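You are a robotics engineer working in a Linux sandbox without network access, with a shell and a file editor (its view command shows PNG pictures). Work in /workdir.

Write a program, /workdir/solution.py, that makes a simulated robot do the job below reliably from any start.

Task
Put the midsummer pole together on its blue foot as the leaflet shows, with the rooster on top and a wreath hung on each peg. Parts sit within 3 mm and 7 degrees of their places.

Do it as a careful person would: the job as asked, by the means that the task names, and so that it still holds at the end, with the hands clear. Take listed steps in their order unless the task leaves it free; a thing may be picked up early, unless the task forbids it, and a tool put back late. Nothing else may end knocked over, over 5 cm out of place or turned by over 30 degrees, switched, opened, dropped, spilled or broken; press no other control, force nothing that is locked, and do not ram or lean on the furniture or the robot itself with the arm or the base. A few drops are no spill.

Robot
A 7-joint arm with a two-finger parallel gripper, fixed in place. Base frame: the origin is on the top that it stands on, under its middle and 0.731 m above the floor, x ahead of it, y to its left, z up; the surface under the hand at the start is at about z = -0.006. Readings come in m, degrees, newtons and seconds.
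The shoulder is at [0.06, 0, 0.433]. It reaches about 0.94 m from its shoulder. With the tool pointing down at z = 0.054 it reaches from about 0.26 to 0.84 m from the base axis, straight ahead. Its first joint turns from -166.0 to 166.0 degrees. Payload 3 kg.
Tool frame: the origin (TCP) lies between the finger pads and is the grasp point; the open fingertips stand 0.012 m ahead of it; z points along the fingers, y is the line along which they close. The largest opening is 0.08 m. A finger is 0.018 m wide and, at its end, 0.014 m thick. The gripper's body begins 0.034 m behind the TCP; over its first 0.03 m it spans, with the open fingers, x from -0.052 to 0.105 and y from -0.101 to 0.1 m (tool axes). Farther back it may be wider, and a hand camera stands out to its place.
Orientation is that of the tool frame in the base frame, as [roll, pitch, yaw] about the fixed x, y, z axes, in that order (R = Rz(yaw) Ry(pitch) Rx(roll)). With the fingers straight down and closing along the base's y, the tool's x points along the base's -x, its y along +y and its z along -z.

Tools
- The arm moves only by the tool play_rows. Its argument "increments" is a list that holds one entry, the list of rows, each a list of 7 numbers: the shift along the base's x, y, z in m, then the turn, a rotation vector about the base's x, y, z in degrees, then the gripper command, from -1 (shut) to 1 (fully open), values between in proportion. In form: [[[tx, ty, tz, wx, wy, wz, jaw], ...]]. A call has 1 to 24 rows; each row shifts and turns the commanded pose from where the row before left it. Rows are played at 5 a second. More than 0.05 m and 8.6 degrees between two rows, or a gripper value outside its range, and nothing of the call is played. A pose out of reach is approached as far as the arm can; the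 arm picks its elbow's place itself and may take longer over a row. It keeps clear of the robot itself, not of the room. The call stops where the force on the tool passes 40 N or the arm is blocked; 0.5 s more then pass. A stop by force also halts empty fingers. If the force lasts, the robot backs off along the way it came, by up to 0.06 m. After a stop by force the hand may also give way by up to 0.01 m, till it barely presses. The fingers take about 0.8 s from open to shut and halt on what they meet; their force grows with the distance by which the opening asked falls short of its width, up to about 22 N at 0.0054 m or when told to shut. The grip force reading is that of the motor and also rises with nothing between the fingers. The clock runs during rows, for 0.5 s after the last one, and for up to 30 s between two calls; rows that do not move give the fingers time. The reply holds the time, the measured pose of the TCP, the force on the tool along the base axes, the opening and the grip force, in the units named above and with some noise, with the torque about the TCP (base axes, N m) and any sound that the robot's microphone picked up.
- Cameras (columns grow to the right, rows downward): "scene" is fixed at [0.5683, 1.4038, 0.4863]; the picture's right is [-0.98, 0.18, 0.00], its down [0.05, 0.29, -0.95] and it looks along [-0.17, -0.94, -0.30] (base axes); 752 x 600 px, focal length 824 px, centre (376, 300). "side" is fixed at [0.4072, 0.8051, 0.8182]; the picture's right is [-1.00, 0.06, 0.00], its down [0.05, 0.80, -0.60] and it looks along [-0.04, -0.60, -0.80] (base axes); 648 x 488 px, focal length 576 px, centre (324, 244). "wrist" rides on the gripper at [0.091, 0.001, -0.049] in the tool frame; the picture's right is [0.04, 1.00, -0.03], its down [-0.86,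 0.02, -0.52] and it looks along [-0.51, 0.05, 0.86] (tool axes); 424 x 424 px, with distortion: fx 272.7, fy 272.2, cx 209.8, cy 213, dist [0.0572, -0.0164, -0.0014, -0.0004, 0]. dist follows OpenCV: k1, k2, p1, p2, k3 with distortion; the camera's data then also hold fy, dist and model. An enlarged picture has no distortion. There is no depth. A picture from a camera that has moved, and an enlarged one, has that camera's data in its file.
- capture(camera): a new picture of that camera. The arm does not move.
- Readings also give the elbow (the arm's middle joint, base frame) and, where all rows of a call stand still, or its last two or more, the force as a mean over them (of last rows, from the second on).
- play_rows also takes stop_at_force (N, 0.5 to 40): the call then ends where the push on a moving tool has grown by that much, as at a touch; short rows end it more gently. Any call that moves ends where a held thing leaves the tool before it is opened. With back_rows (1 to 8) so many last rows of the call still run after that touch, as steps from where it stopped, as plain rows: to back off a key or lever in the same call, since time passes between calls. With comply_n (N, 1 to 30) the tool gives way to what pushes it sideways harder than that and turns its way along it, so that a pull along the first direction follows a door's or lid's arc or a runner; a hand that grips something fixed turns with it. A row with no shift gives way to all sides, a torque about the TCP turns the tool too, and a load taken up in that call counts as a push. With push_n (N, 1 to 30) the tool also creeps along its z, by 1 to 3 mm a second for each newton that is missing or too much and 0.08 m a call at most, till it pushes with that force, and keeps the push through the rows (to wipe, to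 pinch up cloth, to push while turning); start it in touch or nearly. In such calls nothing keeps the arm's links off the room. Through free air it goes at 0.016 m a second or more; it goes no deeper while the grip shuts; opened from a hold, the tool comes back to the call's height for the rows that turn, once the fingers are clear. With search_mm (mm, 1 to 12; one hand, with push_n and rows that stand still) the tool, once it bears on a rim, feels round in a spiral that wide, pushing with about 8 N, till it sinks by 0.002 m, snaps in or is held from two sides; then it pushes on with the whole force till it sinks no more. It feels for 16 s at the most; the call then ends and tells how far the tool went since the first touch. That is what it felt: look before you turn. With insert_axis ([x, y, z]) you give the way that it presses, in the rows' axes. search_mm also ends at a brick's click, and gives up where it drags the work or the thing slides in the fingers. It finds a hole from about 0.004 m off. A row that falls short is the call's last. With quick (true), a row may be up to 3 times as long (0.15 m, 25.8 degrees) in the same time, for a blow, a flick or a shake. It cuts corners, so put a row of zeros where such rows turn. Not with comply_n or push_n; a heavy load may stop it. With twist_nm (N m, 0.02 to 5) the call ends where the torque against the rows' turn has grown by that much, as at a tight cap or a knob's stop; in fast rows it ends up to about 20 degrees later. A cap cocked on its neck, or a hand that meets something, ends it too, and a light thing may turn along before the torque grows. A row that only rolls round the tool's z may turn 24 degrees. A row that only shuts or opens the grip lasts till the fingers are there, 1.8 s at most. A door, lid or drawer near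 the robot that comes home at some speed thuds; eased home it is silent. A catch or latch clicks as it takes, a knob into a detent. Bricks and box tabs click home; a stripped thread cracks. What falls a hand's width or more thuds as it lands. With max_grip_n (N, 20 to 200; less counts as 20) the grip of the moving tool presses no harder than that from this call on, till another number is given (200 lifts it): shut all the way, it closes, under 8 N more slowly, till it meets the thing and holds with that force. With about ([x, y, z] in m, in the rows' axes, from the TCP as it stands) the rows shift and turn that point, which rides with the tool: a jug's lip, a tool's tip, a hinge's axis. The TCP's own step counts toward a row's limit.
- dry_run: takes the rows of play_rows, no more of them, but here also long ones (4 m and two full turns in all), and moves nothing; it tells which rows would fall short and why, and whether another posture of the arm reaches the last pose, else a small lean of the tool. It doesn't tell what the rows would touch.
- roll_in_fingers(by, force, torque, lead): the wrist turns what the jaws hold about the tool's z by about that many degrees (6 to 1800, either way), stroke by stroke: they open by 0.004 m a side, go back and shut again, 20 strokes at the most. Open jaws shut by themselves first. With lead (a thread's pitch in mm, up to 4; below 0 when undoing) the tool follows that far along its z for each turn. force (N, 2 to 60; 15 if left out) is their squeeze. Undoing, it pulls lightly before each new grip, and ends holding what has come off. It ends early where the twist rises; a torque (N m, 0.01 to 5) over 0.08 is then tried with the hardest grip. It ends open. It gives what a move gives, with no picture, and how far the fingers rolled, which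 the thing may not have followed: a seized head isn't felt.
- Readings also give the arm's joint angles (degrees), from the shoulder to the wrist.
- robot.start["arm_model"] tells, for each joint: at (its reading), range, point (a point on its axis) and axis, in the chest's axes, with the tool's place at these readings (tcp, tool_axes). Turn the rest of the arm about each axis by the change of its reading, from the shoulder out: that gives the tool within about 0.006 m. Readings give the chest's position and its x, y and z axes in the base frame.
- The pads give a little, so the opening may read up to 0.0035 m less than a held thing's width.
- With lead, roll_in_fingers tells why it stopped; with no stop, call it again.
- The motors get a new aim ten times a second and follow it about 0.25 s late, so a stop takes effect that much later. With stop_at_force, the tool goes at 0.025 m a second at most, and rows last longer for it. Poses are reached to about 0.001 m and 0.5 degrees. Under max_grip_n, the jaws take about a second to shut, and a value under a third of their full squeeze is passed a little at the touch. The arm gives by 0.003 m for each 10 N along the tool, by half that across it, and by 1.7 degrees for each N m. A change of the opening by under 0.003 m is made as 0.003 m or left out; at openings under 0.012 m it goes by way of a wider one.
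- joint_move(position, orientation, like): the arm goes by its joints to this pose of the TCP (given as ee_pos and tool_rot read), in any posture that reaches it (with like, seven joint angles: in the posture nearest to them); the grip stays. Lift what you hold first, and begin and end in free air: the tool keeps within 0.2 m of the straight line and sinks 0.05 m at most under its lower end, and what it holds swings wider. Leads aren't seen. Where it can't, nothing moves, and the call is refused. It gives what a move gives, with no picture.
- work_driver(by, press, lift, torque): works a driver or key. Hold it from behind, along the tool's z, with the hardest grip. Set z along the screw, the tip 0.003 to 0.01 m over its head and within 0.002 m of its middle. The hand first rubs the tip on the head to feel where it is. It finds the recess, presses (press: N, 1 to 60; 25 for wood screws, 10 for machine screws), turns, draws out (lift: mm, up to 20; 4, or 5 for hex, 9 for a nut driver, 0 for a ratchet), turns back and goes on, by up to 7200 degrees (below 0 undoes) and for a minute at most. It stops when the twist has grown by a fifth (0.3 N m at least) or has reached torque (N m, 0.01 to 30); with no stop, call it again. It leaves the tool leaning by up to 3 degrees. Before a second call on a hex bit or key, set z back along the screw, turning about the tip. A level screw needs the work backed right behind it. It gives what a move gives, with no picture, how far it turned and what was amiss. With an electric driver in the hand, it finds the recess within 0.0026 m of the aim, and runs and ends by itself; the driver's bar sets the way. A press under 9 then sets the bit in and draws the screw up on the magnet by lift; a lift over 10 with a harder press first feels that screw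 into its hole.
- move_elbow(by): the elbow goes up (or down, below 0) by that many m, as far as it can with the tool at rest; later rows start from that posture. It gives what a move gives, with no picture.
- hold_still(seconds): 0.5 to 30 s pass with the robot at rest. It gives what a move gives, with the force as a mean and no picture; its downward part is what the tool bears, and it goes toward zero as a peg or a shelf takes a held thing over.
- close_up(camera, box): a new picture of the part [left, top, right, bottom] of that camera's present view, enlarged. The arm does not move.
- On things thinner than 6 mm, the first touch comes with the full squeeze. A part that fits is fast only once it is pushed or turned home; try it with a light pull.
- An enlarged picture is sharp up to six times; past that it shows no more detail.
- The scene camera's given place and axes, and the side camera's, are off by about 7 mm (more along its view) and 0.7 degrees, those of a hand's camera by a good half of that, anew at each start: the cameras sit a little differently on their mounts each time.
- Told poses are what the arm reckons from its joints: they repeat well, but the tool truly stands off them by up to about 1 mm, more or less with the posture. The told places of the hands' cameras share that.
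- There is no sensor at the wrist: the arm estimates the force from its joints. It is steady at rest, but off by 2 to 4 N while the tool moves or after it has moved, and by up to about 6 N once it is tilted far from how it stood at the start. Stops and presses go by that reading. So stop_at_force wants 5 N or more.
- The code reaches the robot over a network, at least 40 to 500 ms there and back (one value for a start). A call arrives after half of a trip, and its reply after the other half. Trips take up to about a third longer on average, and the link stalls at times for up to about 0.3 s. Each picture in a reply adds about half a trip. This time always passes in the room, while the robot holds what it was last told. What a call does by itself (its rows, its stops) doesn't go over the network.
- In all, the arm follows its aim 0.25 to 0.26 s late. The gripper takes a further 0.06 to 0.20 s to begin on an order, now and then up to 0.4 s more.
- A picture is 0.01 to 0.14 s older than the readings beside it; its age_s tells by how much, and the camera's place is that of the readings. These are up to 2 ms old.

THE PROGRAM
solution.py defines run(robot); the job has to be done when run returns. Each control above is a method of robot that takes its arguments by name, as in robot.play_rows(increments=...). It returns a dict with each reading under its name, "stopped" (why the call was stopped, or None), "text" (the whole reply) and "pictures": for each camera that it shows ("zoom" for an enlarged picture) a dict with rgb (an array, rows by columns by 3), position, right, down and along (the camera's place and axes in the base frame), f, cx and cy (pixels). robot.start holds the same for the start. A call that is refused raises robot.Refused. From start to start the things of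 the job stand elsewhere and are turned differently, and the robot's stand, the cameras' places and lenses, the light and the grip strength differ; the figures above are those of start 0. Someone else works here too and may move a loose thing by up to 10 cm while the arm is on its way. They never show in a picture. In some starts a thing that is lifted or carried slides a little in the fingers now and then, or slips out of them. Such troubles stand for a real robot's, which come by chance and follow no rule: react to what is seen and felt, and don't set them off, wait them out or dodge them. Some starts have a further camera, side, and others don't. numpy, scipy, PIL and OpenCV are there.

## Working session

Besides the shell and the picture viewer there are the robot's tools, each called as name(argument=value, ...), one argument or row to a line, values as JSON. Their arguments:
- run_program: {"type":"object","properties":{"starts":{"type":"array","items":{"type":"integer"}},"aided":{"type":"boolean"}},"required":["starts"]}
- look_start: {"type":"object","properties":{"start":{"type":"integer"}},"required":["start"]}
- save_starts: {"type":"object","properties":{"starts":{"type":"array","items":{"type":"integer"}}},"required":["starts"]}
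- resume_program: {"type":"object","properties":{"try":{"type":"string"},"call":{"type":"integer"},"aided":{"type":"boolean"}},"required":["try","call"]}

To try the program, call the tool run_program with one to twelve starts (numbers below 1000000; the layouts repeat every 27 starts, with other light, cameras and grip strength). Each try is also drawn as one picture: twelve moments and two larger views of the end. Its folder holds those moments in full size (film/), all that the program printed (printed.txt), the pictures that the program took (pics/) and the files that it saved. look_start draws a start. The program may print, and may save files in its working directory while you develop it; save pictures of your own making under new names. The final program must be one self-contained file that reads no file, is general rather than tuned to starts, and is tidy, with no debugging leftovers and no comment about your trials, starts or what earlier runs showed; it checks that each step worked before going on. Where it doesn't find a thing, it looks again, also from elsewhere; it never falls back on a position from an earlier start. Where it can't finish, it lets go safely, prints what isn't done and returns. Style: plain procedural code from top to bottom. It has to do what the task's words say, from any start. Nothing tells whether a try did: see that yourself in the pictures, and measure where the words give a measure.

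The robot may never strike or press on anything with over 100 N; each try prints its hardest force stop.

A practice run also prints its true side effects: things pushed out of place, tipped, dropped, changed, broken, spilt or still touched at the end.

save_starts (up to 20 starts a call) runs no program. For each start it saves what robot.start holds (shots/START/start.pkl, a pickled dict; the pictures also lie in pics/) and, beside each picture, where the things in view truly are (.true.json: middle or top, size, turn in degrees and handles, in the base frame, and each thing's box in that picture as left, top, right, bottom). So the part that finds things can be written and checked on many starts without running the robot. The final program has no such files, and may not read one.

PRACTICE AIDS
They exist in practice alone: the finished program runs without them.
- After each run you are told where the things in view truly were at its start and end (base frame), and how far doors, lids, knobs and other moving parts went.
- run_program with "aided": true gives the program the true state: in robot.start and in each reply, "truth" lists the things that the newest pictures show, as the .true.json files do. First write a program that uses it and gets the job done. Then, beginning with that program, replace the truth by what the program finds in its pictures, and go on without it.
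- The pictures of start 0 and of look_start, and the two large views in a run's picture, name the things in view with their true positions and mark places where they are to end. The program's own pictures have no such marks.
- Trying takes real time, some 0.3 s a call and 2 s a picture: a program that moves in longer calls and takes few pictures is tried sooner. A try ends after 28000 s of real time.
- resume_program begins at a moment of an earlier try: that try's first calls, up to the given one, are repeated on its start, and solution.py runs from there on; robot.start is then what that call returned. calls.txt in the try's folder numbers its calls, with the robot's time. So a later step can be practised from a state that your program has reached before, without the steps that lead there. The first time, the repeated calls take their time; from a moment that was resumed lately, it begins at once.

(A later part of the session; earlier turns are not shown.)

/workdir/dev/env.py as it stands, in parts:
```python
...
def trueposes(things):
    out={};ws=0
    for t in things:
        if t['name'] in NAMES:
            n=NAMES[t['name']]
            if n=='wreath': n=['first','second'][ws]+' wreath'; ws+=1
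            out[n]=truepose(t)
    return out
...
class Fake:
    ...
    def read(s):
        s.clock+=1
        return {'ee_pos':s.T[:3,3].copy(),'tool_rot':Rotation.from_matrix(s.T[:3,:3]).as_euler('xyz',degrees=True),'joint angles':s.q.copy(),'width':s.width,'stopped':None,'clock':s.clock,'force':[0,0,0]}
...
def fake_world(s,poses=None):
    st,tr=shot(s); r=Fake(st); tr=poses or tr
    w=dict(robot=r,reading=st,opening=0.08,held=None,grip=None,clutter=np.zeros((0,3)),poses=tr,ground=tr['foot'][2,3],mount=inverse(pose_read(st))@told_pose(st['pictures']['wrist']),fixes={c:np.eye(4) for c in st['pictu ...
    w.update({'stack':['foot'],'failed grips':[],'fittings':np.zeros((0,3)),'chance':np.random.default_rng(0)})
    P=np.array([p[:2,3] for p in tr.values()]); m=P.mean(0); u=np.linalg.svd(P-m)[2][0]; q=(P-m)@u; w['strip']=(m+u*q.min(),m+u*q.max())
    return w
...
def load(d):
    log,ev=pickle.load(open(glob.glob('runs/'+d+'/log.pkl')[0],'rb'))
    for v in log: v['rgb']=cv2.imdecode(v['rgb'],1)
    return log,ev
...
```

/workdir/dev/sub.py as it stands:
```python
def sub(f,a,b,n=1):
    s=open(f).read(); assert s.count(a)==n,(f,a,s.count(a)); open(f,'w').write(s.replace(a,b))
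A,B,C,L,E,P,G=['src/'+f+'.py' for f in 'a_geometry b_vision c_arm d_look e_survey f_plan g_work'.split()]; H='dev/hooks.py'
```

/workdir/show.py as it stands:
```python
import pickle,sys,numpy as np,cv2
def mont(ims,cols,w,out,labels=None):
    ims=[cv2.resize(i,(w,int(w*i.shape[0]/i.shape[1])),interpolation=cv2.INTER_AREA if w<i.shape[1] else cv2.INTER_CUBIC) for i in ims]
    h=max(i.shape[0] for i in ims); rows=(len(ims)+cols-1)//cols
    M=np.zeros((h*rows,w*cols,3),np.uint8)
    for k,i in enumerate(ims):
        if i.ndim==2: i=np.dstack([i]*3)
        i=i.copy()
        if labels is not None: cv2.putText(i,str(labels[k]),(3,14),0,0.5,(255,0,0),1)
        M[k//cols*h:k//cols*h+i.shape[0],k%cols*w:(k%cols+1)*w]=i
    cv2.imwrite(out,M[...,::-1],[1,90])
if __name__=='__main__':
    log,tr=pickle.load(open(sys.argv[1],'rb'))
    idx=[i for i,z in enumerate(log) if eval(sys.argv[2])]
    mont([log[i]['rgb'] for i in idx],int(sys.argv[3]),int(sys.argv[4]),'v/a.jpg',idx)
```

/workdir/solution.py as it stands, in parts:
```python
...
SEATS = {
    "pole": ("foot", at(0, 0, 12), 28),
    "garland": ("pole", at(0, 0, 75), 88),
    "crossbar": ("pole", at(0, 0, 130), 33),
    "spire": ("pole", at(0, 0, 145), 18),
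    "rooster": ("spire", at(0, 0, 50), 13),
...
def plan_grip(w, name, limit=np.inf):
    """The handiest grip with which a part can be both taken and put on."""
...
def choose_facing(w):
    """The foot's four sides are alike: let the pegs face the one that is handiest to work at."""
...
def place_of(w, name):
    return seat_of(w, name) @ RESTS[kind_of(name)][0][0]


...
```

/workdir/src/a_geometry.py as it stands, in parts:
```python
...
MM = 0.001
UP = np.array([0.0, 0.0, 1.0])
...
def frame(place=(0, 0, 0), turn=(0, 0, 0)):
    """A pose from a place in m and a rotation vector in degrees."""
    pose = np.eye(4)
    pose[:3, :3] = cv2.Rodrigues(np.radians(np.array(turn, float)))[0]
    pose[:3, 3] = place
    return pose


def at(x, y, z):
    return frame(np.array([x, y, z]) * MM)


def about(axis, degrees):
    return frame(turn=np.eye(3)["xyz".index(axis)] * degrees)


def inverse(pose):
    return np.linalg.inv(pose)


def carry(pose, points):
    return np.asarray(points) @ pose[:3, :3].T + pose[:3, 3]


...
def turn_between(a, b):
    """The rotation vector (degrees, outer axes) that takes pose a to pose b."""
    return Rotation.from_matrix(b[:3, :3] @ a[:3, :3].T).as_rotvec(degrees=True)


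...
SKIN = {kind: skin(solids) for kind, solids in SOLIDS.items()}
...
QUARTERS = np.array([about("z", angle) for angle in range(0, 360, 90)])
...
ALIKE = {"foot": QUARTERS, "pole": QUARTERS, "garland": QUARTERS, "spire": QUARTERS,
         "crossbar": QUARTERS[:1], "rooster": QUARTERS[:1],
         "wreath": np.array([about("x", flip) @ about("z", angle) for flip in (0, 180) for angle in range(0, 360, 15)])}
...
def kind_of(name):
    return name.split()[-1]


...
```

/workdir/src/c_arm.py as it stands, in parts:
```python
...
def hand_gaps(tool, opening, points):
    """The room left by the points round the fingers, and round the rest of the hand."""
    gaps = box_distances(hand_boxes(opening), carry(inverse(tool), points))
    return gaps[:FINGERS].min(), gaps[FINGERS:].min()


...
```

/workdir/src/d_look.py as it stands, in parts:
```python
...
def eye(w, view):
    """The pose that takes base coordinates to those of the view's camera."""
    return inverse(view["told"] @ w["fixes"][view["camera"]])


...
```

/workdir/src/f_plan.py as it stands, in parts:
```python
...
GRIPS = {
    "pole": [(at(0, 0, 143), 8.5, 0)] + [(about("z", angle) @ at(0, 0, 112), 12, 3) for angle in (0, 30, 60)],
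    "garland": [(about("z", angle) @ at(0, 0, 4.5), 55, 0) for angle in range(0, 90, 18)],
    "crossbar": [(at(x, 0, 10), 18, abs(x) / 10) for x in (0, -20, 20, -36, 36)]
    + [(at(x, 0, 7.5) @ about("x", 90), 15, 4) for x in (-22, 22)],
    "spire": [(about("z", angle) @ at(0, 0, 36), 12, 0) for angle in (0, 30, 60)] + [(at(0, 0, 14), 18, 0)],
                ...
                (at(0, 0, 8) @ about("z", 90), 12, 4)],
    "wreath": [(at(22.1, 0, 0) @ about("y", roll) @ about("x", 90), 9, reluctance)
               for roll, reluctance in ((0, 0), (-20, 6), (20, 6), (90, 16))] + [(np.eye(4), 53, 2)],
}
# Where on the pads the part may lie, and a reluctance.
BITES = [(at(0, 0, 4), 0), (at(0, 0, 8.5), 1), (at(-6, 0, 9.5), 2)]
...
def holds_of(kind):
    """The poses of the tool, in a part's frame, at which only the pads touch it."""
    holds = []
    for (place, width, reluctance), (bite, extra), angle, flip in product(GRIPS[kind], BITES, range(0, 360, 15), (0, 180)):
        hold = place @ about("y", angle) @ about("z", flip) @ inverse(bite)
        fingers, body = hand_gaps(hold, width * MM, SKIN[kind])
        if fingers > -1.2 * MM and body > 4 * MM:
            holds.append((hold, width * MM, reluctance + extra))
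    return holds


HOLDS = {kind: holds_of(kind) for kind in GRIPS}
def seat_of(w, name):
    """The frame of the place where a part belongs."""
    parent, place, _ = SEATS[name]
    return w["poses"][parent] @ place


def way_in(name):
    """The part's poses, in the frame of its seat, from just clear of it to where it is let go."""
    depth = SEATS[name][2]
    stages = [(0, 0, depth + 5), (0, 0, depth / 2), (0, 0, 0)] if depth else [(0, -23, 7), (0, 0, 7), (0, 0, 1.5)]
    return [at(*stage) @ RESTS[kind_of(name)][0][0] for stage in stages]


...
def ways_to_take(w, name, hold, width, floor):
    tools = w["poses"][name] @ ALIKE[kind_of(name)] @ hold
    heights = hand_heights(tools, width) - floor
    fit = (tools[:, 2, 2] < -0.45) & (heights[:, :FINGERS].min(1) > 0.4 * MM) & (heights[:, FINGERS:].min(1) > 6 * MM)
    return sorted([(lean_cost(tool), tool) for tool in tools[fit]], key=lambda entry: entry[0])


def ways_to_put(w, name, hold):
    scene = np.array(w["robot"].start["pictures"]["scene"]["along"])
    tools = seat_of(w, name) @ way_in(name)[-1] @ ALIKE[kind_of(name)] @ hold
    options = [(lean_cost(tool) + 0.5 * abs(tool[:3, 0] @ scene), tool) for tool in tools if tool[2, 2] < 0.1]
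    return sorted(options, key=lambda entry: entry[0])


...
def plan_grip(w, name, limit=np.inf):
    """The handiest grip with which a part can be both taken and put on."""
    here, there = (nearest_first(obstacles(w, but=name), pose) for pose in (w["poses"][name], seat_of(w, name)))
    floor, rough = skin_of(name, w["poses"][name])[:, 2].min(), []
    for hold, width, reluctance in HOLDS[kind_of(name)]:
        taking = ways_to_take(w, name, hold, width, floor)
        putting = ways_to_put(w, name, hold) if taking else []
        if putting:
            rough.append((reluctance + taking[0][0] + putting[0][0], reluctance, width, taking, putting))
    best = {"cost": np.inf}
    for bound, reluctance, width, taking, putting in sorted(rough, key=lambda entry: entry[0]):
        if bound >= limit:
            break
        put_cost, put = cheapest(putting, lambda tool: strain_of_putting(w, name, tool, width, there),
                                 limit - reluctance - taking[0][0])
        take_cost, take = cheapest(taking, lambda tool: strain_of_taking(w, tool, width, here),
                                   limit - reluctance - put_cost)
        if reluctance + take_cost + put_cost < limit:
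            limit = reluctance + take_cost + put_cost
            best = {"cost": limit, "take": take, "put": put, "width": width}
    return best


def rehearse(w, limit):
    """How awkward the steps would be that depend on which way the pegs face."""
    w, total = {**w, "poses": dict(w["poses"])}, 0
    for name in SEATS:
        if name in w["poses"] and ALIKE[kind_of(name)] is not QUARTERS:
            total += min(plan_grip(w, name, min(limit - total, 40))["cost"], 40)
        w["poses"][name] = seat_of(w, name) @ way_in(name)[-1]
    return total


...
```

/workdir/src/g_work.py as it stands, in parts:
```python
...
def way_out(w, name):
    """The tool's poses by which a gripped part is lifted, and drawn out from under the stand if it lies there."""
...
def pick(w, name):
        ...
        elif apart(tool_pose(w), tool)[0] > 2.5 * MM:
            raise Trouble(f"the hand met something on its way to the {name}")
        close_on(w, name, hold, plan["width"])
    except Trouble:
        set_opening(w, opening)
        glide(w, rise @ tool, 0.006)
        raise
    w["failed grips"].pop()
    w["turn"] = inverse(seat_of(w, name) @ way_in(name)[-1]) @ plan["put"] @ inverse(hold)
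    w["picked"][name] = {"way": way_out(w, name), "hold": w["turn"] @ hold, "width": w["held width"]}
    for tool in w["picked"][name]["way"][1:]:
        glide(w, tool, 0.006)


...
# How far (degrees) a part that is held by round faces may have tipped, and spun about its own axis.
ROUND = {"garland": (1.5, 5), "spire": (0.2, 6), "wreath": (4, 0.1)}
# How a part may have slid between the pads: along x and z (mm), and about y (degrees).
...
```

```bash
cd /workdir && cp -r src src_old20 && python3 - <<'EOF'
exec(open('dev/sub.py').read())
sub(P,'''    "wreath": [(at(22.1, 0, 0) @ about("y", roll) @ about("x", 90), 9, reluctance)
               for roll, reluctance in ((0, 0), (-20, 6), (20, 6), (90, 16))] + [(np.eye(4), 53, 2)],
}
''','''    "wreath": [(at(22.1, 0, 0) @ about("x", 90), 9, 0), (at(22.1, 0, 0) @ about("z", 90), 9, 16), (np.eye(4), 53, 2)],
}
''')
sub(P,'''    """The poses of the tool, in a part's frame, at which only the pads touch it."""
''','''    """The poses of the tool, in a part's frame, at which only the pads touch it: at the grip, and once lifted.

    The two differ where a wreath is pinched askew, for it then swings flat between the pads.
    """
''')
sub(P,'''        hold = place @ about("y", angle) @ about("z", flip) @ inverse(bite)
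        fingers, body = hand_gaps(hold, width * MM, SKIN[kind])
        if fingers > -1.2 * MM and body > 4 * MM:
            holds.append((hold, width * MM, reluctance + extra))
''','''        approach = about("y", angle) @ about("z", flip) @ inverse(bite)
        for skew in (0, -20, 20) if place is GRIPS["wreath"][0][0] else (0,):
            hold = place @ about("z", skew) @ approach
            fingers, body = hand_gaps(hold, width * MM, SKIN[kind])
            if fingers > -1.2 * MM and body > 4 * MM:
                holds.append((hold, place @ approach, width * MM, reluctance + extra + 0.4 * abs(skew)))
''')
sub(P,'''    for hold, width, reluctance in HOLDS[kind_of(name)]:
        taking = ways_to_take(w, name, hold, width, floor)
        putting = ways_to_put(w, name, hold) if taking else []
        if putting:
            rough.append((reluctance + taking[0][0] + putting[0][0], reluctance, width, taking, putting))
    best = {"cost": np.inf}
    for bound, reluctance, width, taking, putting in sorted''','''    for hold, lifted, width, reluctance in HOLDS[kind_of(name)]:
        taking = ways_to_take(w, name, hold, width, floor)
        putting = ways_to_put(w, name, lifted) if taking else []
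        if putting:
            rough.append((reluctance + taking[0][0] + putting[0][0], reluctance, width, inverse(lifted) @ hold, taking, putting))
    best = {"cost": np.inf}
    for bound, reluctance, width, swivel, taking, putting in sorted''')
sub(P,'''"put": put, "width": width}''','''"put": put, "width": width, "swivel": swivel}''')
sub(P,'''        if name in w["poses"] and ALIKE[kind_of(name)] is not QUARTERS:
''','''        if name in w["poses"] and name not in w["stack"]:
''')
sub(G,'''    w["turn"] = inverse(seat_of(w, name) @ way_in(name)[-1]) @ plan["put"] @ inverse(hold)
    w["picked"][name] = {"way": way_out(w, name), "hold": w["turn"] @ hold, "width": w["held width"]}
''','''    w["grip"] = w["first grip"] = plan["swivel"] @ w["grip"]
    w["turn"] = inverse(seat_of(w, name) @ way_in(name)[-1]) @ plan["put"] @ plan["swivel"] @ inverse(hold)
    w["picked"][name] = {"way": way_out(w, name), "hold": w["turn"] @ inverse(w["grip"]), "width": w["held width"]}
''')
sub(G,'''"wreath": (4, 0.1)}''','''"wreath": (2.5, 0.1)}''')
EOF
cat > dev/t17.py <<'EOF'
exec(open('dev/env.py').read())
def layout(s):
    th={}
    for c in ('wrist','scene','side'):
        f=f'shots/{s}/pics/000_{c}.true.json'
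        if os.path.exists(f):
            for t in json.load(open(f))['things']: th[(t['name'],tuple(np.round(t.get('centre',(0,0,0)),3)))]=t
    th=list(th.values()); b=[t for t in th if t['name']=='midsummer pole board'][0]
    return frame(np.array(b['centre'])-UP*0.007)@about('z',b['yaw']),trueposes(th)
LAY=[layout(s) for s in range(27)]
def world(i,j):
    poses={n:LAY[i][0]@inverse(LAY[j][0])@p for n,p in LAY[j][1].items()}
    w=fake_world(i,poses); w['board']=LAY[i][0]; w['strip']=carry(w['board'],[(-0.27,0,0),(0.27,0,0)])[:,:2]
    return w
EOF
cat > dev/t13.py <<'EOF'
exec(open('dev/t17.py').read())
print({k:len(v) for k,v in HOLDS.items()})
for s,(b,p) in enumerate(LAY):
    print(s,(b[:2,3]*1000).round(),int(turn_between(np.eye(4),b)[2]),' '.join(n[:3]+str((inverse(b)@T)[:2,3].round(3)*1000).replace('.','') for n,T in p.items()))
EOF
python3 - < dev/t13.py
```

```text
Traceback (most recent call last):
  File "<stdin>", line 1, in <module>
  File "<string>", line 10, in <module>
  File "<string>", line 8, in layout
IndexError: list index out of range
```

```bash
cd /workdir && sed -i 's/^    th=list(th.values()); b=\[t for t in th if t\[.name.\]==.midsummer pole board.\]\[0\]/    th=list(th.values()); b=[t for t in th if t["name"]=="midsummer pole board"]\n    if not b: return None\n    b=b[0]/' dev/t17.py && cat > dev/t13.py <<'EOF'
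exec(open('dev/t17.py').read())
print({k:len(v) for k,v in HOLDS.items()})
for s,l in enumerate(LAY):
    if l is None: print(s,None); continue
    b,p=l
    print(s,(b[:2,3]*1000).round(),int(turn_between(np.eye(4),b)[2]),' '.join(n[:3]+'%d,%d'%tuple((inverse(b)@T)[:2,3]*1000) for n,T in p.items()))
EOF
python3 - < dev/t13.py
```

```text
{'pole': 294, 'garland': 720, 'crossbar': 400, 'spire': 426, 'rooster': 482, 'wreath': 364}
0 [404. 270.] -126 foo-10,10 pol-144,33 gar-274,72 cro-180,-61 spi250,24 roo157,19 fir146,-26 sec239,-50
1 [ 406. -253.] -48 foo1,20 pol-117,47 gar-274,94 cro-180,-89 spi181,14 roo251,94 fir150,-69 sec243,-70
2 [468. 116.] -2 foo-8,-24 pol-140,55 gar86,38 cro-183,-88 spi240,30 roo158,88 fir140,-80 sec237,-74
3 None
4 [  70. -463.] -94 foo-6,-25 pol-139,56 gar-238,82 cro-190,-45 spi262,29 roo206,88 fir148,-51 sec232,-32
5 [422. 144.] 2 foo31,-16 pol-140,54 gar-88,54 cro-191,-64 spi266,96 roo183,98 fir148,-49 sec240,-49
6 [415. 135.] -139 foo22,-31 pol-163,61 gar-264,99 cro-193,-70 spi187,14 roo287,49 fir147,-51 sec239,-51
7 [ 391. -229.] -47 foo-10,5 pol-138,29 gar-242,83 cro-194,-51 spi181,5 roo127,33 fir146,-50 sec245,-69
8 [427. 195.] -138 foo-6,-32 pol-140,54 gar-267,72 cro-181,-34 spi271,92 roo211,12 fir147,-49 sec220,-69
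9 [421. 250.] -132 foo-16,-16 pol-163,61 gar-286,116 cro-190,-65 spi253,81 roo267,37 fir132,-32 sec235,-30
10 None
11 [399. 171.] 0 foo-11,-17 pol-140,55 gar90,65 cro-194,-46 spi208,72 roo230,-8 fir157,-75 sec240,-51
12 [ 441. -209.] -40 foo2,24 pol-140,54 gar-241,29 cro-190,-57 spi144,26 roo189,91 fir144,-65 sec239,-47
13 None
14 [ 370. -214.] -48 foo2,10 pol-142,78 gar-268,63 cro-190,-41 spi226,97 roo100,74 fir145,-29 sec240,-49
15 [ 423. -248.] -51 foo10,-4 pol-140,54 gar-218,8 cro-190,-82 spi218,-11 roo107,46 fir139,-26 sec244,-69
16 [480. 147.] -2 foo6,2 pol-139,53 gar-202,66 cro-174,-62 spi177,98 roo242,74 fir148,-48 sec241,-23
17 [ 157. -427.] -89 foo11,6 pol-147,76 gar-278,78 cro-193,-83 spi22,77 roo198,57 fir136,-27 sec225,-68
18 [413. 171.] 6 foo0,-19 pol-140,28 gar-35,86 cro-191,-45 spi147,-15 roo98,69 fir147,-48 sec240,-48
19 [ 142. -418.] -82 foo-38,-46 pol-139,53 gar-204,54 cro-188,-79 spi84,56 roo-86,73 fir142,-74 sec238,-76
20 None
21 None
22 [ 119. -471.] -91 foo-15,-13 pol-139,55 gar-252,45 cro-198,-70 spi276,24 roo189,99 fir146,-51 sec254,-77
23 [ 380. -240.] -48 foo-8,4 pol-140,54 gar-243,103 cro-194,-67 spi-104,17 roo169,16 fir156,-32 sec244,-74
24 [ 155. -412.] 130 foo28,11 pol-139,54 gar-248,54 cro-193,-77 spi130,38 roo268,11 fir150,-27 sec241,-65
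25 [ 386. -221.] -46 foo-24,25 pol-121,32 gar-256,81 cro-191,-82 spi110,47 roo76,39 fir146,-32 sec248,-68
26 [ 399. -161.] -43 foo-3,-47 pol-138,56 gar-262,82 cro-194,-55 spi279,30 roo5,67 fir147,-51 sec240,-52
```

```bash
cd /workdir && cat > dev/t18.py <<'EOF'
exec(open('dev/t17.py').read())
ok=[s for s,l in enumerate(LAY) if l and len(l[1])==8]
def synth(k):
    rng=np.random.default_rng(k); i,j=rng.choice(ok,2)
    board=frame(np.r_[rng.uniform(-.015,.015,2),0])@LAY[i][0]@about('z',rng.uniform(-3,3))
    poses={n:board@inverse(LAY[j][0])@p for n,p in LAY[j][1].items()}
    for n in ('foot','rooster','spire','garland','pole'): poses[n]=poses[n]@about('z',rng.uniform(0,360))
    w=fake_world(i,poses); w['board']=board; w['strip']=carry(board,[(-0.27,0,0),(0.27,0,0)])[:,:2]
    return w,i,j
if 'KS' in globals():
  for k in KS:
    w,i,j=synth(k); t=time.process_time(); out=[]
    for n in SEATS:
        if n=='crossbar': choose_facing(w)
        c=plan_grip(w,n)['cost']; out.append('%s %.0f'%(n[:3],c))
        w['poses'][n]=place_of(w,n); w['stack'].append(n)
    print(k,i,j,' '.join(out),'cpu %.0f'%(time.process_time()-t),flush=True)
EOF
export OMP_NUM_THREADS=1 OPENBLAS_NUM_THREADS=1
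(echo "KS=range(0,60)"; cat dev/t18.py) > /tmp/a.py; (echo "KS=range(60,120)"; cat dev/t18.py) > /tmp/b.py
nohup python3 - < /tmp/a.py > /tmp/a.out 2>&1 &
nohup python3 - < /tmp/b.py > /tmp/b.out 2>&1 &
cat src/*.py dev/hooks.py > solution.py; sleep 100; cat /tmp/a.out /tmp/b.out
```

```text
0 23 17 pol 1 gar 15 cro 7 spi 9 roo 0 fir 4 sec 11 cpu 45
1 12 14 pol 0 gar 13 cro 2 spi 0 roo 6 fir 8 sec 8 cpu 37
60 4 8 pol 0 gar 13 cro 2 spi 0 roo 1 fir 4 sec 10 cpu 43
61 11 9 pol 0 gar 20 cro 8 spi 0 roo 0 fir 8 sec 8 cpu 30
62 11 16 pol 0 gar 15 cro 5 spi 0 roo 0 fir 5 sec 4 cpu 25
```

run_program(
  starts=[17,19,21,22,23,24,25,26],
  aided=true,
)

```text
start 17: the program ran to its end; ended at 639 s after 493 calls; force stops 0; side effects: none; picture: runs/021_start17/film.png
truly, at the start (base frame, m): pole foot middle [0.163, -0.438, 0.025], turned -99.0 degrees; leafy pole middle [0.233, -0.279, 0.086], turned 92.0 degrees; spoked garland middle [0.235, -0.148, 0.012], turned 114.0 degrees; leafy crossbar middle [0.084, -0.235, 0.012], turned 81.0 degrees; pole spire middle [0.235, -0.449, 0.036], turned 105.0 degrees; gilt rooster middle [0.215, -0.626, 0.026], turned 125.0 degrees; flower wreath middle [0.129, -0.564, 0.031], turned -94.0 degrees; flower wreath middle [0.089, -0.652, 0.031], turned 91.0 degrees; midsummer pole leaflet middle [0.483, -0.471, 0.132], turned -84.0 degrees; midsummer pole board middle [0.157, -0.427, 0.012], turned -90.0 degrees; disc player play key middle [0.558, -0.192, 0.039], slid to -0.0 (shut 0.0, open 0.002); pocket diary middle [0.432, -0.057, 0.007], turned -15.0 degrees
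truly, at the end (base frame, m): pole foot middle [0.163, -0.438, 0.025], turned -99.0 degrees; leafy pole middle [0.163, -0.438, 0.098], turned 81.0 degrees; spoked garland middle [0.163, -0.438, 0.099], turned -9.0 degrees; leafy crossbar middle [0.174, -0.44, 0.154], turned 81.0 degrees; pole spire middle [0.164, -0.437, 0.193], turned 81.0 degrees; gilt rooster middle [0.164, -0.438, 0.233], turned 81.0 degrees; flower wreath middle [0.192, -0.378, 0.139], turned 80.0 degrees; flower wreath middle [0.172, -0.504, 0.139], turned -97.0 degrees; midsummer pole board middle [0.157, -0.427, 0.012], turned -90.0 degrees; midsummer pole leaflet middle [0.483, -0.471, 0.132], turned -84.0 degrees
truly, parts that move: disc player play key slides from 0 (shut) to 2 (open) mm: -0 at the start, -0 to -0 on the way, -0 at the end; disc player lid turns from 0 (shut) to 75 (open) degrees: -0 at the start, -0 to -0 on the way, -0 at the end
The midsummer pole is put together.

start 19: the program ran to its end; ended at 724 s after 512 calls; force stops 0; side effects: none; picture: runs/021_start19/film.png
truly, at the start (base frame, m): pole foot middle [0.091, -0.386, 0.023], turned -79.0 degrees; leafy pole middle [0.176, -0.272, 0.084], turned 10.0 degrees; spoked garland middle [0.168, -0.208, 0.01], turned 99.0 degrees; leafy crossbar middle [0.048, -0.242, 0.01], turned 94.0 degrees; pole spire middle [0.21, -0.494, 0.034], turned -103.0 degrees; gilt rooster middle [0.203, -0.322, 0.024], turned -118.0 degrees; flower wreath middle [0.088, -0.569, 0.029], turned 111.0 degrees; flower wreath middle [0.099, -0.665, 0.029], turned 82.0 degrees; midsummer pole board middle [0.142, -0.418, 0.01], turned -82.0 degrees; midsummer pole leaflet middle [0.463, -0.434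, 0.13], turned -90.0 degrees
truly, at the end (base frame, m): pole foot middle [0.091, -0.386, 0.023], turned -79.0 degrees; leafy pole middle [0.091, -0.386, 0.096], turned 11.0 degrees; spoked garland middle [0.091, -0.387, 0.097], turned 100.0 degrees; leafy crossbar middle [0.08, -0.388, 0.152], turned -79.0 degrees; pole spire middle [0.091, -0.386, 0.191], turned 8.0 degrees; gilt rooster middle [0.09, -0.386, 0.231], turned -82.0 degrees; flower wreath middle [0.062, -0.326, 0.137], turned 99.0 degrees; flower wreath middle [0.085, -0.452, 0.137], turned -80.0 degrees; midsummer pole board middle [0.142, -0.419, 0.01], turned -82.0 degrees
truly, parts that move: disc player play key slides from 0 (shut) to 2 (open) mm: -0 at the start, -0 to -0 on the way, -0 at the end; disc player lid turns from 0 (shut) to 75 (open) degrees: -0 at the start, -0 to -0 on the way, -0 at the end
The midsummer pole is put together.

start 21: the program ran to its end; ended at 985 s after 705 calls; force stops 7, the hardest at 62 N; side effects: none; picture: runs/021_start21/film.png
truly, at the start (base frame, m): pole foot middle [0.441, -0.295, 0.021], turned 130.0 degrees; leafy pole middle [0.349, -0.105, 0.083], turned -142.0 degrees; spoked garland middle [0.352, 0.004, 0.006], turned -163.0 degrees; leafy crossbar middle [0.25, -0.144, 0.009], turned 139.0 degrees; pole spire middle [0.697, -0.403, 0.027], turned 78.0 degrees; gilt rooster middle [0.498, -0.38, 0.022], turned 148.0 degrees; flower wreath middle [0.46, -0.414, 0.027], turned 128.0 degrees; flower wreath middle [0.506, -0.513, 0.027], turned 115.0 degrees; disc player play key middle [0.575, 0.166, 0.035], slid to -0.0 (shut 0.0, open 0.002); folded glasses middle [0.539, 0.29, 0.057], turned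 -22.0 degrees; disc player middle [0.57, 0.264, 0.014], turned -50.0 degrees; disc player lid middle [0.542, 0.293, 0.03], turned to -0.0 degrees (shut 0.0, open 75.0); tall troll figure middle [0.782, 0.333, 0.224], turned -4.0 degrees; midsummer pole leaflet middle [0.717, -0.102, 0.128], turned -49.0 degrees; mobile phone middle [0.764, 0.12, 0.0], turned 34.0 degrees; radio aerial middle [0.523, 0.462, 0.235], turned to -0.0 degrees (shut 0.0, open 115.0)
truly, at the end (base frame, m): pole foot middle [0.441, -0.295, 0.021], turned 130.0 degrees; leafy pole middle [0.441, -0.295, 0.095], turned -50.0 degrees; spoked garland middle [0.442, -0.295, 0.095], turned 129.0 degrees; leafy crossbar middle [0.449, -0.304, 0.151], turned 40.0 degrees; pole spire middle [0.751, -0.409, 0.004], turned 27.0 degrees; gilt rooster middle [0.498, -0.38, 0.022], turned 148.0 degrees; flower wreath middle [0.46, -0.414, 0.027], turned 128.0 degrees; flower wreath middle [0.506, -0.513, 0.027], turned 115.0 degrees; blue folder middle [0.971, -0.366, 0.256], turned -54.0 degrees; stack of papers middle [0.97, -0.363, 0.243], turned -55.0 degrees; black folder middle [0.97, -0.361, 0.23], turned -55.0 degrees; stack of papers middle [0.97, -0.363, 0.217], turned -57.0 degrees; black folder middle [0.969, -0.362, 0.204], turned -56.0 degrees; stack of papers middle [0.969, -0.365, 0.155], turned -56.0 degrees; stack of papers middle [0.972, -0.364, 0.145], turned -57.0 degrees; orange folder middle [0.97, -0.363, 0.136], turned -55.0 degrees
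truly, parts that move: disc player play key slides from 0 (shut) to 2 (open) mm: -0 at the start, -0 to -0 on the way, -0 at the end; disc player lid turns from 0 (shut) to 75 (open) degrees: -0 at the start, -0 to -0 on the way, -0 at the end; radio aerial turns from 0 (shut) to 115 (open) degrees: -0 at the start, -0 to -0 on the way, -0 at the end
Trying again: the crossbar slipped out of the fingers.
Trying again: the spire slipped out of the fingers.
Trying again: a move fell short (the force on the tool passed its limit at 51 N (the readings are from after the stop); the commanded pose is now the measured one).
Trying again: the spire is not where it was seen.
Trying again: a move fell short (the force on the tool passed its limit at 40 N (the readings are from after the stop); the commanded pose is now the measured one).
Trying again: the spire is not where it was seen.
Trying again: a move fell short (the force on the tool passed its limit at 50 N (the readings are from after the stop); the commanded pose is now the measured one).
Trying again: a move fell short (the force on the tool passed its limit at 52 N (the readings are from after the stop); the commanded pose is now the measured one).
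Trying again: the spire is not where it was seen.
Trying again: a move fell short (the force on the tool passed its limit at 40 N (the readings are from after the stop); the commanded pose is now the measured one).
Trying again: the spire is not where it was seen.
Trying again: a move fell short (the force on the tool passed its limit at 40 N (the readings are from after the stop); the commanded pose is now the measured one).
Trying again: the spire is not where it was seen.
Trying again: a move fell short (the force on the tool passed its limit at 62 N (the readings are from after the stop); the commanded pose is now the measured one).
Not done: the spire, the rooster, the first wreath, the second wreath.

start 22: the program ran to its end; ended at 786 s after 566 calls; force stops 0; side effects: none; picture: runs/021_start22/film.png
truly, at the start (base frame, m): pole foot middle [0.106, -0.455, 0.022], turned -137.0 degrees; leafy pole middle [0.177, -0.332, 0.084], turned 91.0 degrees; spoked garland middle [0.169, -0.219, 0.009], turned 38.0 degrees; leafy crossbar middle [0.041, -0.274, 0.01], turned -76.0 degrees; pole spire middle [0.139, -0.748, 0.034], turned -103.0 degrees; gilt rooster middle [0.216, -0.663, 0.023], turned 148.0 degrees; flower wreath middle [0.065, -0.617, 0.029], turned 89.0 degrees; flower wreath middle [0.037, -0.724, 0.029], turned 86.0 degrees; midsummer pole board middle [0.119, -0.471, 0.009], turned -91.0 degrees
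truly, at the end (base frame, m): pole foot middle [0.106, -0.455, 0.022], turned -137.0 degrees; leafy pole middle [0.106, -0.455, 0.096], turned -47.0 degrees; spoked garland middle [0.106, -0.456, 0.096], turned -48.0 degrees; leafy crossbar middle [0.114, -0.448, 0.152], turned 133.0 degrees; pole spire middle [0.106, -0.456, 0.191], turned 43.0 degrees; gilt rooster middle [0.106, -0.456, 0.23], turned 134.0 degrees; flower wreath middle [0.163, -0.49, 0.136], turned 132.0 degrees; flower wreath middle [0.076, -0.396, 0.137], turned 132.0 degrees; midsummer pole board middle [0.119, -0.471, 0.009], turned -91.0 degrees
truly, parts that move: disc player play key slides from 0 (shut) to 2 (open) mm: -0 at the start, -0 to -0 on the way, -0 at the end; disc player lid turns from 0 (shut) to 75 (open) degrees: -0 at the start, -0 to -0 on the way, -0 at the end
Trying again: the garland has been moved.
The midsummer pole is put together.

start 23: the program ran to its end; ended at 786 s after 593 calls; force stops 0; side effects: none; picture: runs/021_start23/film.png
truly, at the start (base frame, m): pole foot middle [0.378, -0.231, 0.024], turned -99.0 degrees; leafy pole middle [0.326, -0.099, 0.085], turned -48.0 degrees; spoked garland middle [0.294, 0.01, 0.011], turned 125.0 degrees; leafy crossbar middle [0.205, -0.131, 0.011], turned 152.0 degrees; pole spire middle [0.323, -0.151, 0.035], turned -93.0 degrees; gilt rooster middle [0.506, -0.355, 0.025], turned -171.0 degrees; flower wreath middle [0.461, -0.378, 0.03], turned 131.0 degrees; flower wreath middle [0.488, -0.472, 0.03], turned 148.0 degrees; midsummer pole leaflet middle [0.691, -0.081, 0.13], turned -47.0 degrees; midsummer pole board middle [0.38, -0.24, 0.011], turned -48.0 degrees
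truly, at the end (base frame, m): pole foot middle [0.378, -0.231, 0.024], turned -99.0 degrees; leafy pole middle [0.378, -0.231, 0.097], turned -9.0 degrees; spoked garland middle [0.378, -0.232, 0.098], turned 81.0 degrees; leafy crossbar middle [0.376, -0.243, 0.153], turned -9.0 degrees; pole spire middle [0.378, -0.232, 0.192], turned -9.0 degrees; gilt rooster middle [0.378, -0.232, 0.232], turned -12.0 degrees; flower wreath middle [0.312, -0.241, 0.138], turned 172.0 degrees; flower wreath middle [0.439, -0.26, 0.138], turned 170.0 degrees; midsummer pole board middle [0.38, -0.24, 0.011], turned -48.0 degrees
truly, parts that move: disc player lid turns from 0 (shut) to 75 (open) degrees: -0 at the start, -0 to -0 on the way, -0 at the end
Trying again: the pole slipped out of the fingers.
The midsummer pole is put together.

start 24: the program ran to its end; ended at 875 s after 663 calls; force stops 0; side effects: none; picture: runs/021_start24/film.png
truly, at the start (base frame, m): pole foot middle [0.128, -0.398, 0.018], turned -74.0 degrees; leafy pole middle [0.203, -0.554, 0.08], turned 126.0 degrees; spoked garland middle [0.273, -0.637, 0.005], turned -175.0 degrees; leafy crossbar middle [0.33, -0.517, 0.006], turned -52.0 degrees; pole spire middle [0.042, -0.337, 0.03], turned 4.0 degrees; gilt rooster middle [-0.027, -0.213, 0.019], turned -42.0 degrees; flower wreath middle [0.079, -0.279, 0.024], turned -34.0 degrees; flower wreath middle [0.05, -0.185, 0.024], turned -52.0 degrees; midsummer pole board middle [0.155, -0.412, 0.005], turned 130.0 degrees; midsummer pole leaflet middle [-0.136, -0.581, 0.125], turned 136.0 degrees
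truly, at the end (base frame, m): pole foot middle [0.128, -0.398, 0.018], turned -74.0 degrees; leafy pole middle [0.128, -0.399, 0.092], turned 103.0 degrees; spoked garland middle [0.128, -0.399, 0.092], turned -76.0 degrees; leafy crossbar middle [0.13, -0.41, 0.148], turned 15.0 degrees; pole spire middle [0.128, -0.399, 0.187], turned 99.0 degrees; gilt rooster middle [0.127, -0.4, 0.226], turned 10.0 degrees; flower wreath middle [0.194, -0.4, 0.133], turned 17.0 degrees; flower wreath middle [0.07, -0.434, 0.132], turned -166.0 degrees; midsummer pole board middle [0.155, -0.412, 0.005], turned 130.0 degrees
truly, parts that move: disc player play key slides from 0 (shut) to 2 (open) mm: -0 at the start, -0 to -0 on the way, -0 at the end; disc player lid turns from 0 (shut) to 75 (open) degrees: -0 at the start, -0 to -0 on the way, -0 at the end
Trying again: the garland has been moved.
Trying again: the spire did not sit well.
Trying again: the spire did not sit well.
The midsummer pole is put together.

start 25: the program ran to its end; ended at 852 s after 600 calls; force stops 0; side effects: none; picture: runs/021_start25/film.png
truly, at the start (base frame, m): pole foot middle [0.387, -0.186, 0.019], turned -156.0 degrees; leafy pole middle [0.325, -0.111, 0.08], turned -144.0 degrees; spoked garland middle [0.267, 0.02, 0.006], turned -170.0 degrees; leafy crossbar middle [0.2, -0.132, 0.006], turned 142.0 degrees; pole spire middle [0.497, -0.267, 0.03], turned -162.0 degrees; gilt rooster middle [0.468, -0.248, 0.02], turned -119.0 degrees; flower wreath middle [0.464, -0.349, 0.025], turned 129.0 degrees; flower wreath middle [0.509, -0.447, 0.025], turned 134.0 degrees; midsummer pole leaflet middle [0.656, -0.05, 0.125], turned -55.0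 degrees; midsummer pole board middle [0.386, -0.221, 0.006], turned -46.0 degrees; disc player play key middle [0.528, 0.216, 0.033], slid to -0.0 (shut 0.0, open 0.002)
truly, at the end (base frame, m): pole foot middle [0.387, -0.186, 0.019], turned -156.0 degrees; leafy pole middle [0.387, -0.186, 0.092], turned 24.0 degrees; spoked garland middle [0.387, -0.186, 0.093], turned 114.0 degrees; leafy crossbar middle [0.393, -0.196, 0.148], turned 29.0 degrees; pole spire middle [0.388, -0.186, 0.187], turned 118.0 degrees; gilt rooster middle [0.387, -0.187, 0.227], turned 28.0 degrees; flower wreath middle [0.34, -0.234, 0.133], turned 30.0 degrees; flower wreath middle [0.453, -0.172, 0.133], turned 30.0 degrees; midsummer pole leaflet middle [0.663, -0.046, 0.125], turned -55.0 degrees; midsummer pole board middle [0.386, -0.221, 0.006], turned -46.0 degrees
truly, parts that move: disc player play key slides from 0 (shut) to 2 (open) mm: -0 at the start, -0 to -0 on the way, -0 at the end; disc player lid turns from 0 (shut) to 75 (open) degrees: -0 at the start, -0 to -0 on the way, -0 at the end
Trying again: the first wreath did not sit well.
Trying again: the first wreath did not sit well.
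The midsummer pole is put together.

start 26: the program ran to its end; ended at 680 s after 525 calls; force stops 0; side effects: none; picture: runs/021_start26/film.png
truly, at the start (base frame, m): pole foot middle [0.364, -0.193, 0.022], turned 53.0 degrees; leafy pole middle [0.336, -0.025, 0.083], turned -43.0 degrees; spoked garland middle [0.263, 0.078, 0.009], turned 105.0 degrees; leafy crossbar middle [0.227, -0.061, 0.009], turned 133.0 degrees; pole spire middle [0.624, -0.329, 0.033], turned -92.0 degrees; gilt rooster middle [0.45, -0.116, 0.023], turned 156.0 degrees; flower wreath middle [0.472, -0.299, 0.028], turned -43.0 degrees; flower wreath middle [0.539, -0.363, 0.028], turned 137.0 degrees; midsummer pole board middle [0.399, -0.161, 0.009], turned -43.0 degrees
truly, at the end (base frame, m): pole foot middle [0.364, -0.193, 0.022], turned 53.0 degrees; leafy pole middle [0.365, -0.193, 0.095], turned 143.0 degrees; spoked garland middle [0.364, -0.193, 0.096], turned -128.0 degrees; leafy crossbar middle [0.374, -0.201, 0.151], turned 53.0 degrees; pole spire middle [0.365, -0.194, 0.19], turned 143.0 degrees; gilt rooster middle [0.365, -0.196, 0.23], turned 53.0 degrees; flower wreath middle [0.419, -0.155, 0.136], turned 54.0 degrees; flower wreath middle [0.341, -0.256, 0.136], turned 53.0 degrees; midsummer pole board middle [0.399, -0.161, 0.009], turned -43.0 degrees
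truly, parts that move: disc player lid turns from 0 (shut) to 75 (open) degrees: -0 at the start, -0 to -0 on the way, -0 at the end
The midsummer pole is put together.
```

```bash
cd /workdir && grep -n -A28 "locate spire" runs/021_start21/out.txt | head -40 | cut -c1-220; echo; grep -n "inspect\|true\|Trying\|plan" runs/021_start24/out.txt | cut -c1-230 | tail -22; echo;  grep -A22 "locate first" runs/021_start25/out.txt | cut -c1-230
```

```text
45:[536] locate spire [-0.  -0.   0.5] [-0.1 -0.  -0.1] [0.83 0.82] cpu 1
46-[536]   plan 2.7 h230 t-15 h17 t-15 [-0.9  -0.52 39.86] cpu 4
47-     stop 555.6 stopped in row 8: the held thing left the tool; the commanded pose is now the measured one [-0.5, -0.5, -0.7] [ 127.5 -246.9 -121.6]
48-Trying again: the spire slipped out of the fingers.
49-[589] recognise True cpu 1 foo[0.5 0.3 1.6] pol[0.6 0.6 1.1] gar[-0.3  0.8  1.3] cro[0.  1.2 0.8] fir[-1.   1.6  1.9] sec[-0.5 -1.4  1.9] roo[ 0.2 -0.2  0.9] spi[-24.6  -6.4  29.4]
50:[608] locate spire [-19.4  -9.8  19.5] [ 2.  -4.1 -0.6] [0.52 0.57] cpu 2
51-[608]   plan 12.6 h148 t-15 h258 t-15 [ 0.    8.25 43.62] cpu 2
52-     stop 615.3 the force on the tool passed its limit at 51 N (the readings are from after the stop); the commanded pose is now the measured one [-0.5, 0.8, -1.9] 
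53-Trying again: a move fell short (the force on the tool passed its limit at 51 N (the readings are from after the stop); the commanded pose is now the measured one).
54-Trying again: the spire is not where it was seen.
55-[657] recognise True cpu 1 foo[0.5 0.3 1.6] pol[0.6 0.6 1.1] gar[-0.3  0.8  1.3] cro[0.  1.2 0.8] fir[-0.5 -1.4  1.9] sec[-1.   1.6  1.9] roo[ 0.2 -0.2  0.9] spi[-24.6  -6.4  29.4]
56:[676] locate spire [-19.4  -9.8  19.5] [ 2.  -4.3 -0.6] [0.51 0.57] cpu 2
57-[676]   plan 17.1 h298 t58 h47 t60 [ 1.73  3.   38.  ] cpu 2
58-     stop 683.1 the force on the tool passed its limit at 40 N (the readings are from after the stop); the commanded pose is now the measured one [-0.5, 0.8, 0.8] 
59-Trying again: a move fell short (the force on the tool passed its limit at 40 N (the readings are from after the stop); the commanded pose is now the measured one).
60-Trying again: the spire is not where it was seen.
61-[723] recognise True cpu 1 foo[0.5 0.3 1.6] pol[0.6 0.6 1.1] gar[-0.3  0.8  1.3] cro[0.  1.2 0.8] fir[-0.5 -1.4  1.9] sec[-1.   1.6  1.9] roo[ 0.2 -0.2  0.9] spi[-24.6  -4.9  29.4]
62:[742] locate spire [-18.   -9.   19.9] [-2.1  2.5 -0.6] [0.53 0.52] cpu 2
63-[742]   plan 13.1 h328 t16 h77 t15 [ 0.    1.04 39.86] cpu 2
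64-     stop 756.3 the force on the tool passed its limit at 50 N (the readings are from after the stop); the commanded pose is now the measured one [0.5, -1.2, -0.3] 
65-Trying again: a move fell short (the force on the tool passed its limit at 50 N (the readings are from after the stop); the commanded pose is now the measured one).
66:[767] locate spire [-19.2  -9.9  20.1] [ 0.6 -2.6 -1. ] [0.5  0.56] cpu 2
67-[767]   plan 27.0 h147 t-31 h258 t-30 [ 0.   -9.95 41.23] cpu 2
68-     stop 775.5 the force on the tool passed its limit at 52 N (the readings are from after the stop); the commanded pose is now the measured one [1.2, -1.7, -1.6] 
69-Trying again: a move fell short (the force on the tool passed its limit at 52 N (the readings are from after the stop); the commanded pose is now the measured one).
70-Trying again: the spire is not where it was seen.
71-[818] recognise True cpu 1 foo[0.5 0.3 1.6] pol[0.6 0.6 1.1] gar[-0.3  0.8  1.3] cro[0.  1.2 0.8] fir[-0.5 -1.4  1.9] sec[0.5 0.1 1.9] roo[ 0.2 -0.2  0.9] spi[-24.6  -6.4  29.4]
72:[837] locate spire [-19.4  -9.6  18.5] [-0.5 -5.5 -1.2] [0.43 0.55] cpu 2
73-[837]   plan 23.5 h117 t-30 h228 t-30 [-4.97 -8.61 41.23] cpu 2
74-     stop 844.7 the force on the tool passed its limit at 40 N (the readings are from after the stop); the commanded pose is now the measured one [-0.4, -0.3, -1.3] 
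75-Trying again: a move fell short (the force on the tool passed its limit at 40 N (the readings are from after the stop); the commanded pose is now the measured one).
76-Trying again: the spire is not where it was seen.
77-[884] recognise True cpu 1 foo[0.5 0.3 1.6] pol[0.6 0.6 1.1] gar[-0.3  0.8  1.3] cro[0.  1.2 0.8] fir[-0.5 -1.4  1.9] sec[-1.   1.6  1.9] roo[ 0.2 -0.2  0.9] spi[-24.6  -4.9  29.4]
78:[904] locate spire [-19.4  -9.6  19.2] [ 1.3 -4.5 -0.7] [0.52 0.58] cpu 2
79-[904]   plan 30.5 h297 t58 h47 t60 [-3.68 -6.38 40.25] cpu 2
80-     stop 911.6 the force on the tool passed its limit at 40 N (the readings are from after the stop); the commanded pose is now the measured one [-2.5, -0.7, -0.5] 
81-Trying again: a move fell short (the force on the tool passed its limit at 40 N (the readings are from after the stop); the commanded pose is now the measured one).
82-Trying again: the spire is not where it was seen.
83-[952] recognise True cpu 1 foo[0.5 0.3 1.6] pol[0.6 0.6 1.1] gar[-0.3  0.8  1.3] cro[0.  1.2 0.8] fir[-0.5 -1.4  1.9] sec[-1.   1.6  1.9] roo[ 0.2 -0.2  0.9] spi[-23.1  -6.4  29.4]
84:[969] locate spire [-19.3  -9.9  19.5] [ 2.1 -3.4 -0.5] [0.51 0.57] cpu 2

33:[402]   e33 inspect crossbar err [ 0.  -0.1 -1.3] [-1.5 -0.5  0. ] ga[0.73 0.69]0.9/1 cr[0.71 0.67]0.3/2
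34:      true: cr[  0   0 142]0
36:[413]   plan 0.1 h217 t0 h306 t0 [ 0.  0. 40.] cpu 0
43:[479]   e43 inspect spire err [ 0.3  0.6 -0.8] [-0.4 -0.2  0. ] ga[0.72 0.7 ]0.7/1 cr[0.71 0.68]0.3/1 sp[0.81 0.81]0.5/5
44:      true: sp[  0  -1 157]84
45:Trying again: the spire did not sit well.
50:[527]   e50 inspect spire err [-0.4  0.6 -0.6] [-0.2 -0.1  1.5] ga[0.72 0.68]0.6/2 cr[0.71 0.68]0.5/1 sp[0.8  0.83]0.1/6
51:      true: sp[  0  -1 157]82
52:Trying again: the spire did not sit well.
58:[587]   e59 inspect spire err [-0.1 -0.3 -0.4] [-0.2 -0.   1.3] ga[0.73 0.67]0.5/2 cr[0.73 0.67]0.7/1 sp[0.81 0.83]0.2/6
59:      true: sp[  0   0 157]82
61:[599]   plan 6.6 h249 t30 h269 t30 [ 9.55  0.   43.23] cpu 1
67:[660]   e69 inspect rooster err [0.5 0.5 0.7] [-0.   0.4  0.5] ga[0.76 0.68]0.3/1 cr[0.79 0.72]0.3/1 sp[0.  0.5]1.1/7 ro[0.71 0.45]2.0/2
68:      true: ro[ -1  -1 207]-5
70:[674]   plan 15.7 h35 t-29 h287 t-61 [31.29 10.95  0.  ] cpu 11
75:[758]   e79 inspect first wreath err [-0.4  0.2 -1.4] [-0.  -0.3  0. ] ga[0.64 0.67]0.8/1 cr[0.67 0.64]0.4/1 sp[0.71 0.69]0.7/8 ro[0.67 0.35]0.7/5 fi[0.73 0.76]0.9/2
76:      true: fi[-16 128  26]-49 se[-65 -19 134]178
77:[768]   e80 inspect rooster err [-0.8  0.4  0. ] [ 0.  -0.2  0.4] ga[0.7  0.75]0.5/2 cr[0.68 0.79]0.2/1 sp[0.62 0.  ]0.4/8 ro[0.53 0.69]1.2/2 fi[0.71 0.74]1.1/1
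78:      true: ro[ -1  -2 207]-5
80:[795]   plan 8.4 h228 t-1 h263 t59 [21.35  9.72  0.  ] cpu 4
84:[872]   e88 inspect second wreath err [ 0.1 -0.3 -1.6] [ 0.4 -1.4 -0. ] ga[0.7  0.67]0.7/2 cr[0.76 0.71]1.1/2 sp[0.61 0.77]0.4/6 ro[0.48 0.6 ]0.3/1 fi[0.74 0.64]1.8/2 se[0.74 0.74]1.4/3
85:      true: po[ 0 -1 12]87 ga[ 0 -1 87]-91 cr[ -1  -1 143]0 sp[  0  -1 157]83 ro[ -1  -2 207]-5 fi[ 63 -20 135]1 se[-66 -19 134]178

[568] locate first wreath [-0.7  0.3  0.6] [-1.1 -1.   0.2] [0.79 0.81] cpu 1
[568]   plan 7.1 h350 t1 h248 t-45 [-27.35  15.22   0.  ] cpu 3
[593]   picked, width 8.4 [-1.4  1.1  1.1] [-1.3 -1.2  1. ]
[598]   e51 grip [ 2.7 0. -1.1] [ 0. 11.3 0. ] 31 [0.71 0.61]  st[-2.1 0.3 0.6 0.1 0.3 -0.6 1.4 0.  3.7 -0.7][0.82 0.81] at [ 0.7 -37.2  4.6]
[598]   e53 grip [-0.1 -0.1 -0.3] [ 0.1 -0.7 0.2] 31 [0.71 0.62]  st[-2.1 0.2 0.6 0.1 0.2 -0.6 1.4 0.1 0.  0. ][0.81 0.81] at [ 0.7 -37.3  4.8]
[611]   e55 grip [ 0.1 -0.2 -0.5] [0.6 0.9 0. ] 31 [0.7  0.61]  st[-0.7 1.3 0.2 0.1 0.6 -1.2 1.4 0.3 0.1 -0.5][0.8  0.75] at [ -0.3 -23.7  8.3]
[619]   e57 grip [ 0.3 -0.1 -0.2] [ 0.3 -0.3 0.1] 31 [0.67 0.58]  st[-0.4 1.2 0.  0.  0.6 -1.4 1.5 0.4 0. -0.3][0.82 0.76] at [ 0.2 -23.1  7. ]
[650]   e58 inspect first wreath err [-1.2  0.6  1.1] [ 1.7 -2.8  1.5] ga[0.73 0.71]0.3/1 cr[0.69 0.74]1.3/2 sp[0.63 0.71]0.7/1 ro[0.54 0.74]1.0/2 fi[0.8  0.81]3.5/2
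      true: fi[-69 -22 130]0 se[   5 -288   26]109
Trying again: the first wreath did not sit well.
[670]   e60 grip [ 1.6 1. -3. ] [-0.4 -1.1 -1.5] 31 [0.77 0.6 ]  st[-1.3 -0.6 0.5 1.2 -0.6 0.9 2.3 4.4 0.3 0.7][0.72 0.74] at [ -9. -31.5  3. ]
[670]   e62 grip [0. 0. 0.] [-0.1 -0.3 0.1] 31 [0.77 0.6 ]  st[-1.3 -0.6 0.5 1.1 -0.7 1.  2.3 4.5 -0.1 0.1][0.79 0.73] at [ -9. -31.6  2.9]
[682]   e64 grip [-0.5 0.3 0.2] [-0.8 -0.1 -0.9] 31 [0.71 0.65]  st[-1.5 -0.9 0.7 1.1 -0.6 1.1 2.1 4.4 -0.2 0.1][0.78 0.79] at [ 0.4 -22.2  7.1]
[709]   e65 inspect first wreath err [-1.1 -0.3  1.1] [ 1.7 -3.   0.5] ga[0.76 0.56]0.5/0 cr[0.67 0.68]0.8/4 sp[0.7  0.69]0.6/1 ro[0.55 0.63]0.4/3 fi[0.81 0.78]4.0/1
      true: fi[-66 -27 131]3 se[   3 -288   26]109
Trying again: the first wreath did not sit well.
[727]   e67 grip [ 0.8 -0.6 -0.9] [0.7 0.1 1.4] 31 [0.78 0.61]  st[-0.9 0.1 0.5 0.3 -0.2 1.1 1.7 0.8 -0.6 0.2][0.77 0.79] at [ -3.2 -37.3  3.3]
[736]   e69 grip [-0.8 0. -0.4] [ 0. -1.1 0.6] 31 [0.7  0.65]  st[-0.7 0.  0.8 0.5 0.  1.1 1.6 0.7 -0.4 0.2][0.84 0.8 ] at [ -0.7 -21.6  7.4]
[743]   e71 grip [ 0.4 -0.3 -0.2] [-0.3 -0.4 1. ] 31 [0.72 0.65]  st[-0.5 0.2 0.8 0.4 -0.1 1.1 1.6 0.8 0.  0.1][0.83 0.82] at [ -0.5 -23.8  6.7]
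[771]   e72 inspect first wreath err [-1.  -0.4  1.6] [ 1.5 -2.1  0.5] ga[0.74 0.62]0.5/1 cr[0.68 0.68]0.8/5 sp[0.72 0.72]0.7/0 ro[0.56 0.67]0.6/5 fi[0.82 0.8 ]2.1/1
      true: fi[-67 -24 131]5 se[   3 -288   26]109
[782] locate second wreath [-0.9  0.3  0.9] [0.9 1.5 0.4] [0.81 0.72] cpu 1
[782]   plan 8.3 h359 t-2 h231 t58 [21.35  9.72 -0.  ] cpu 3
```

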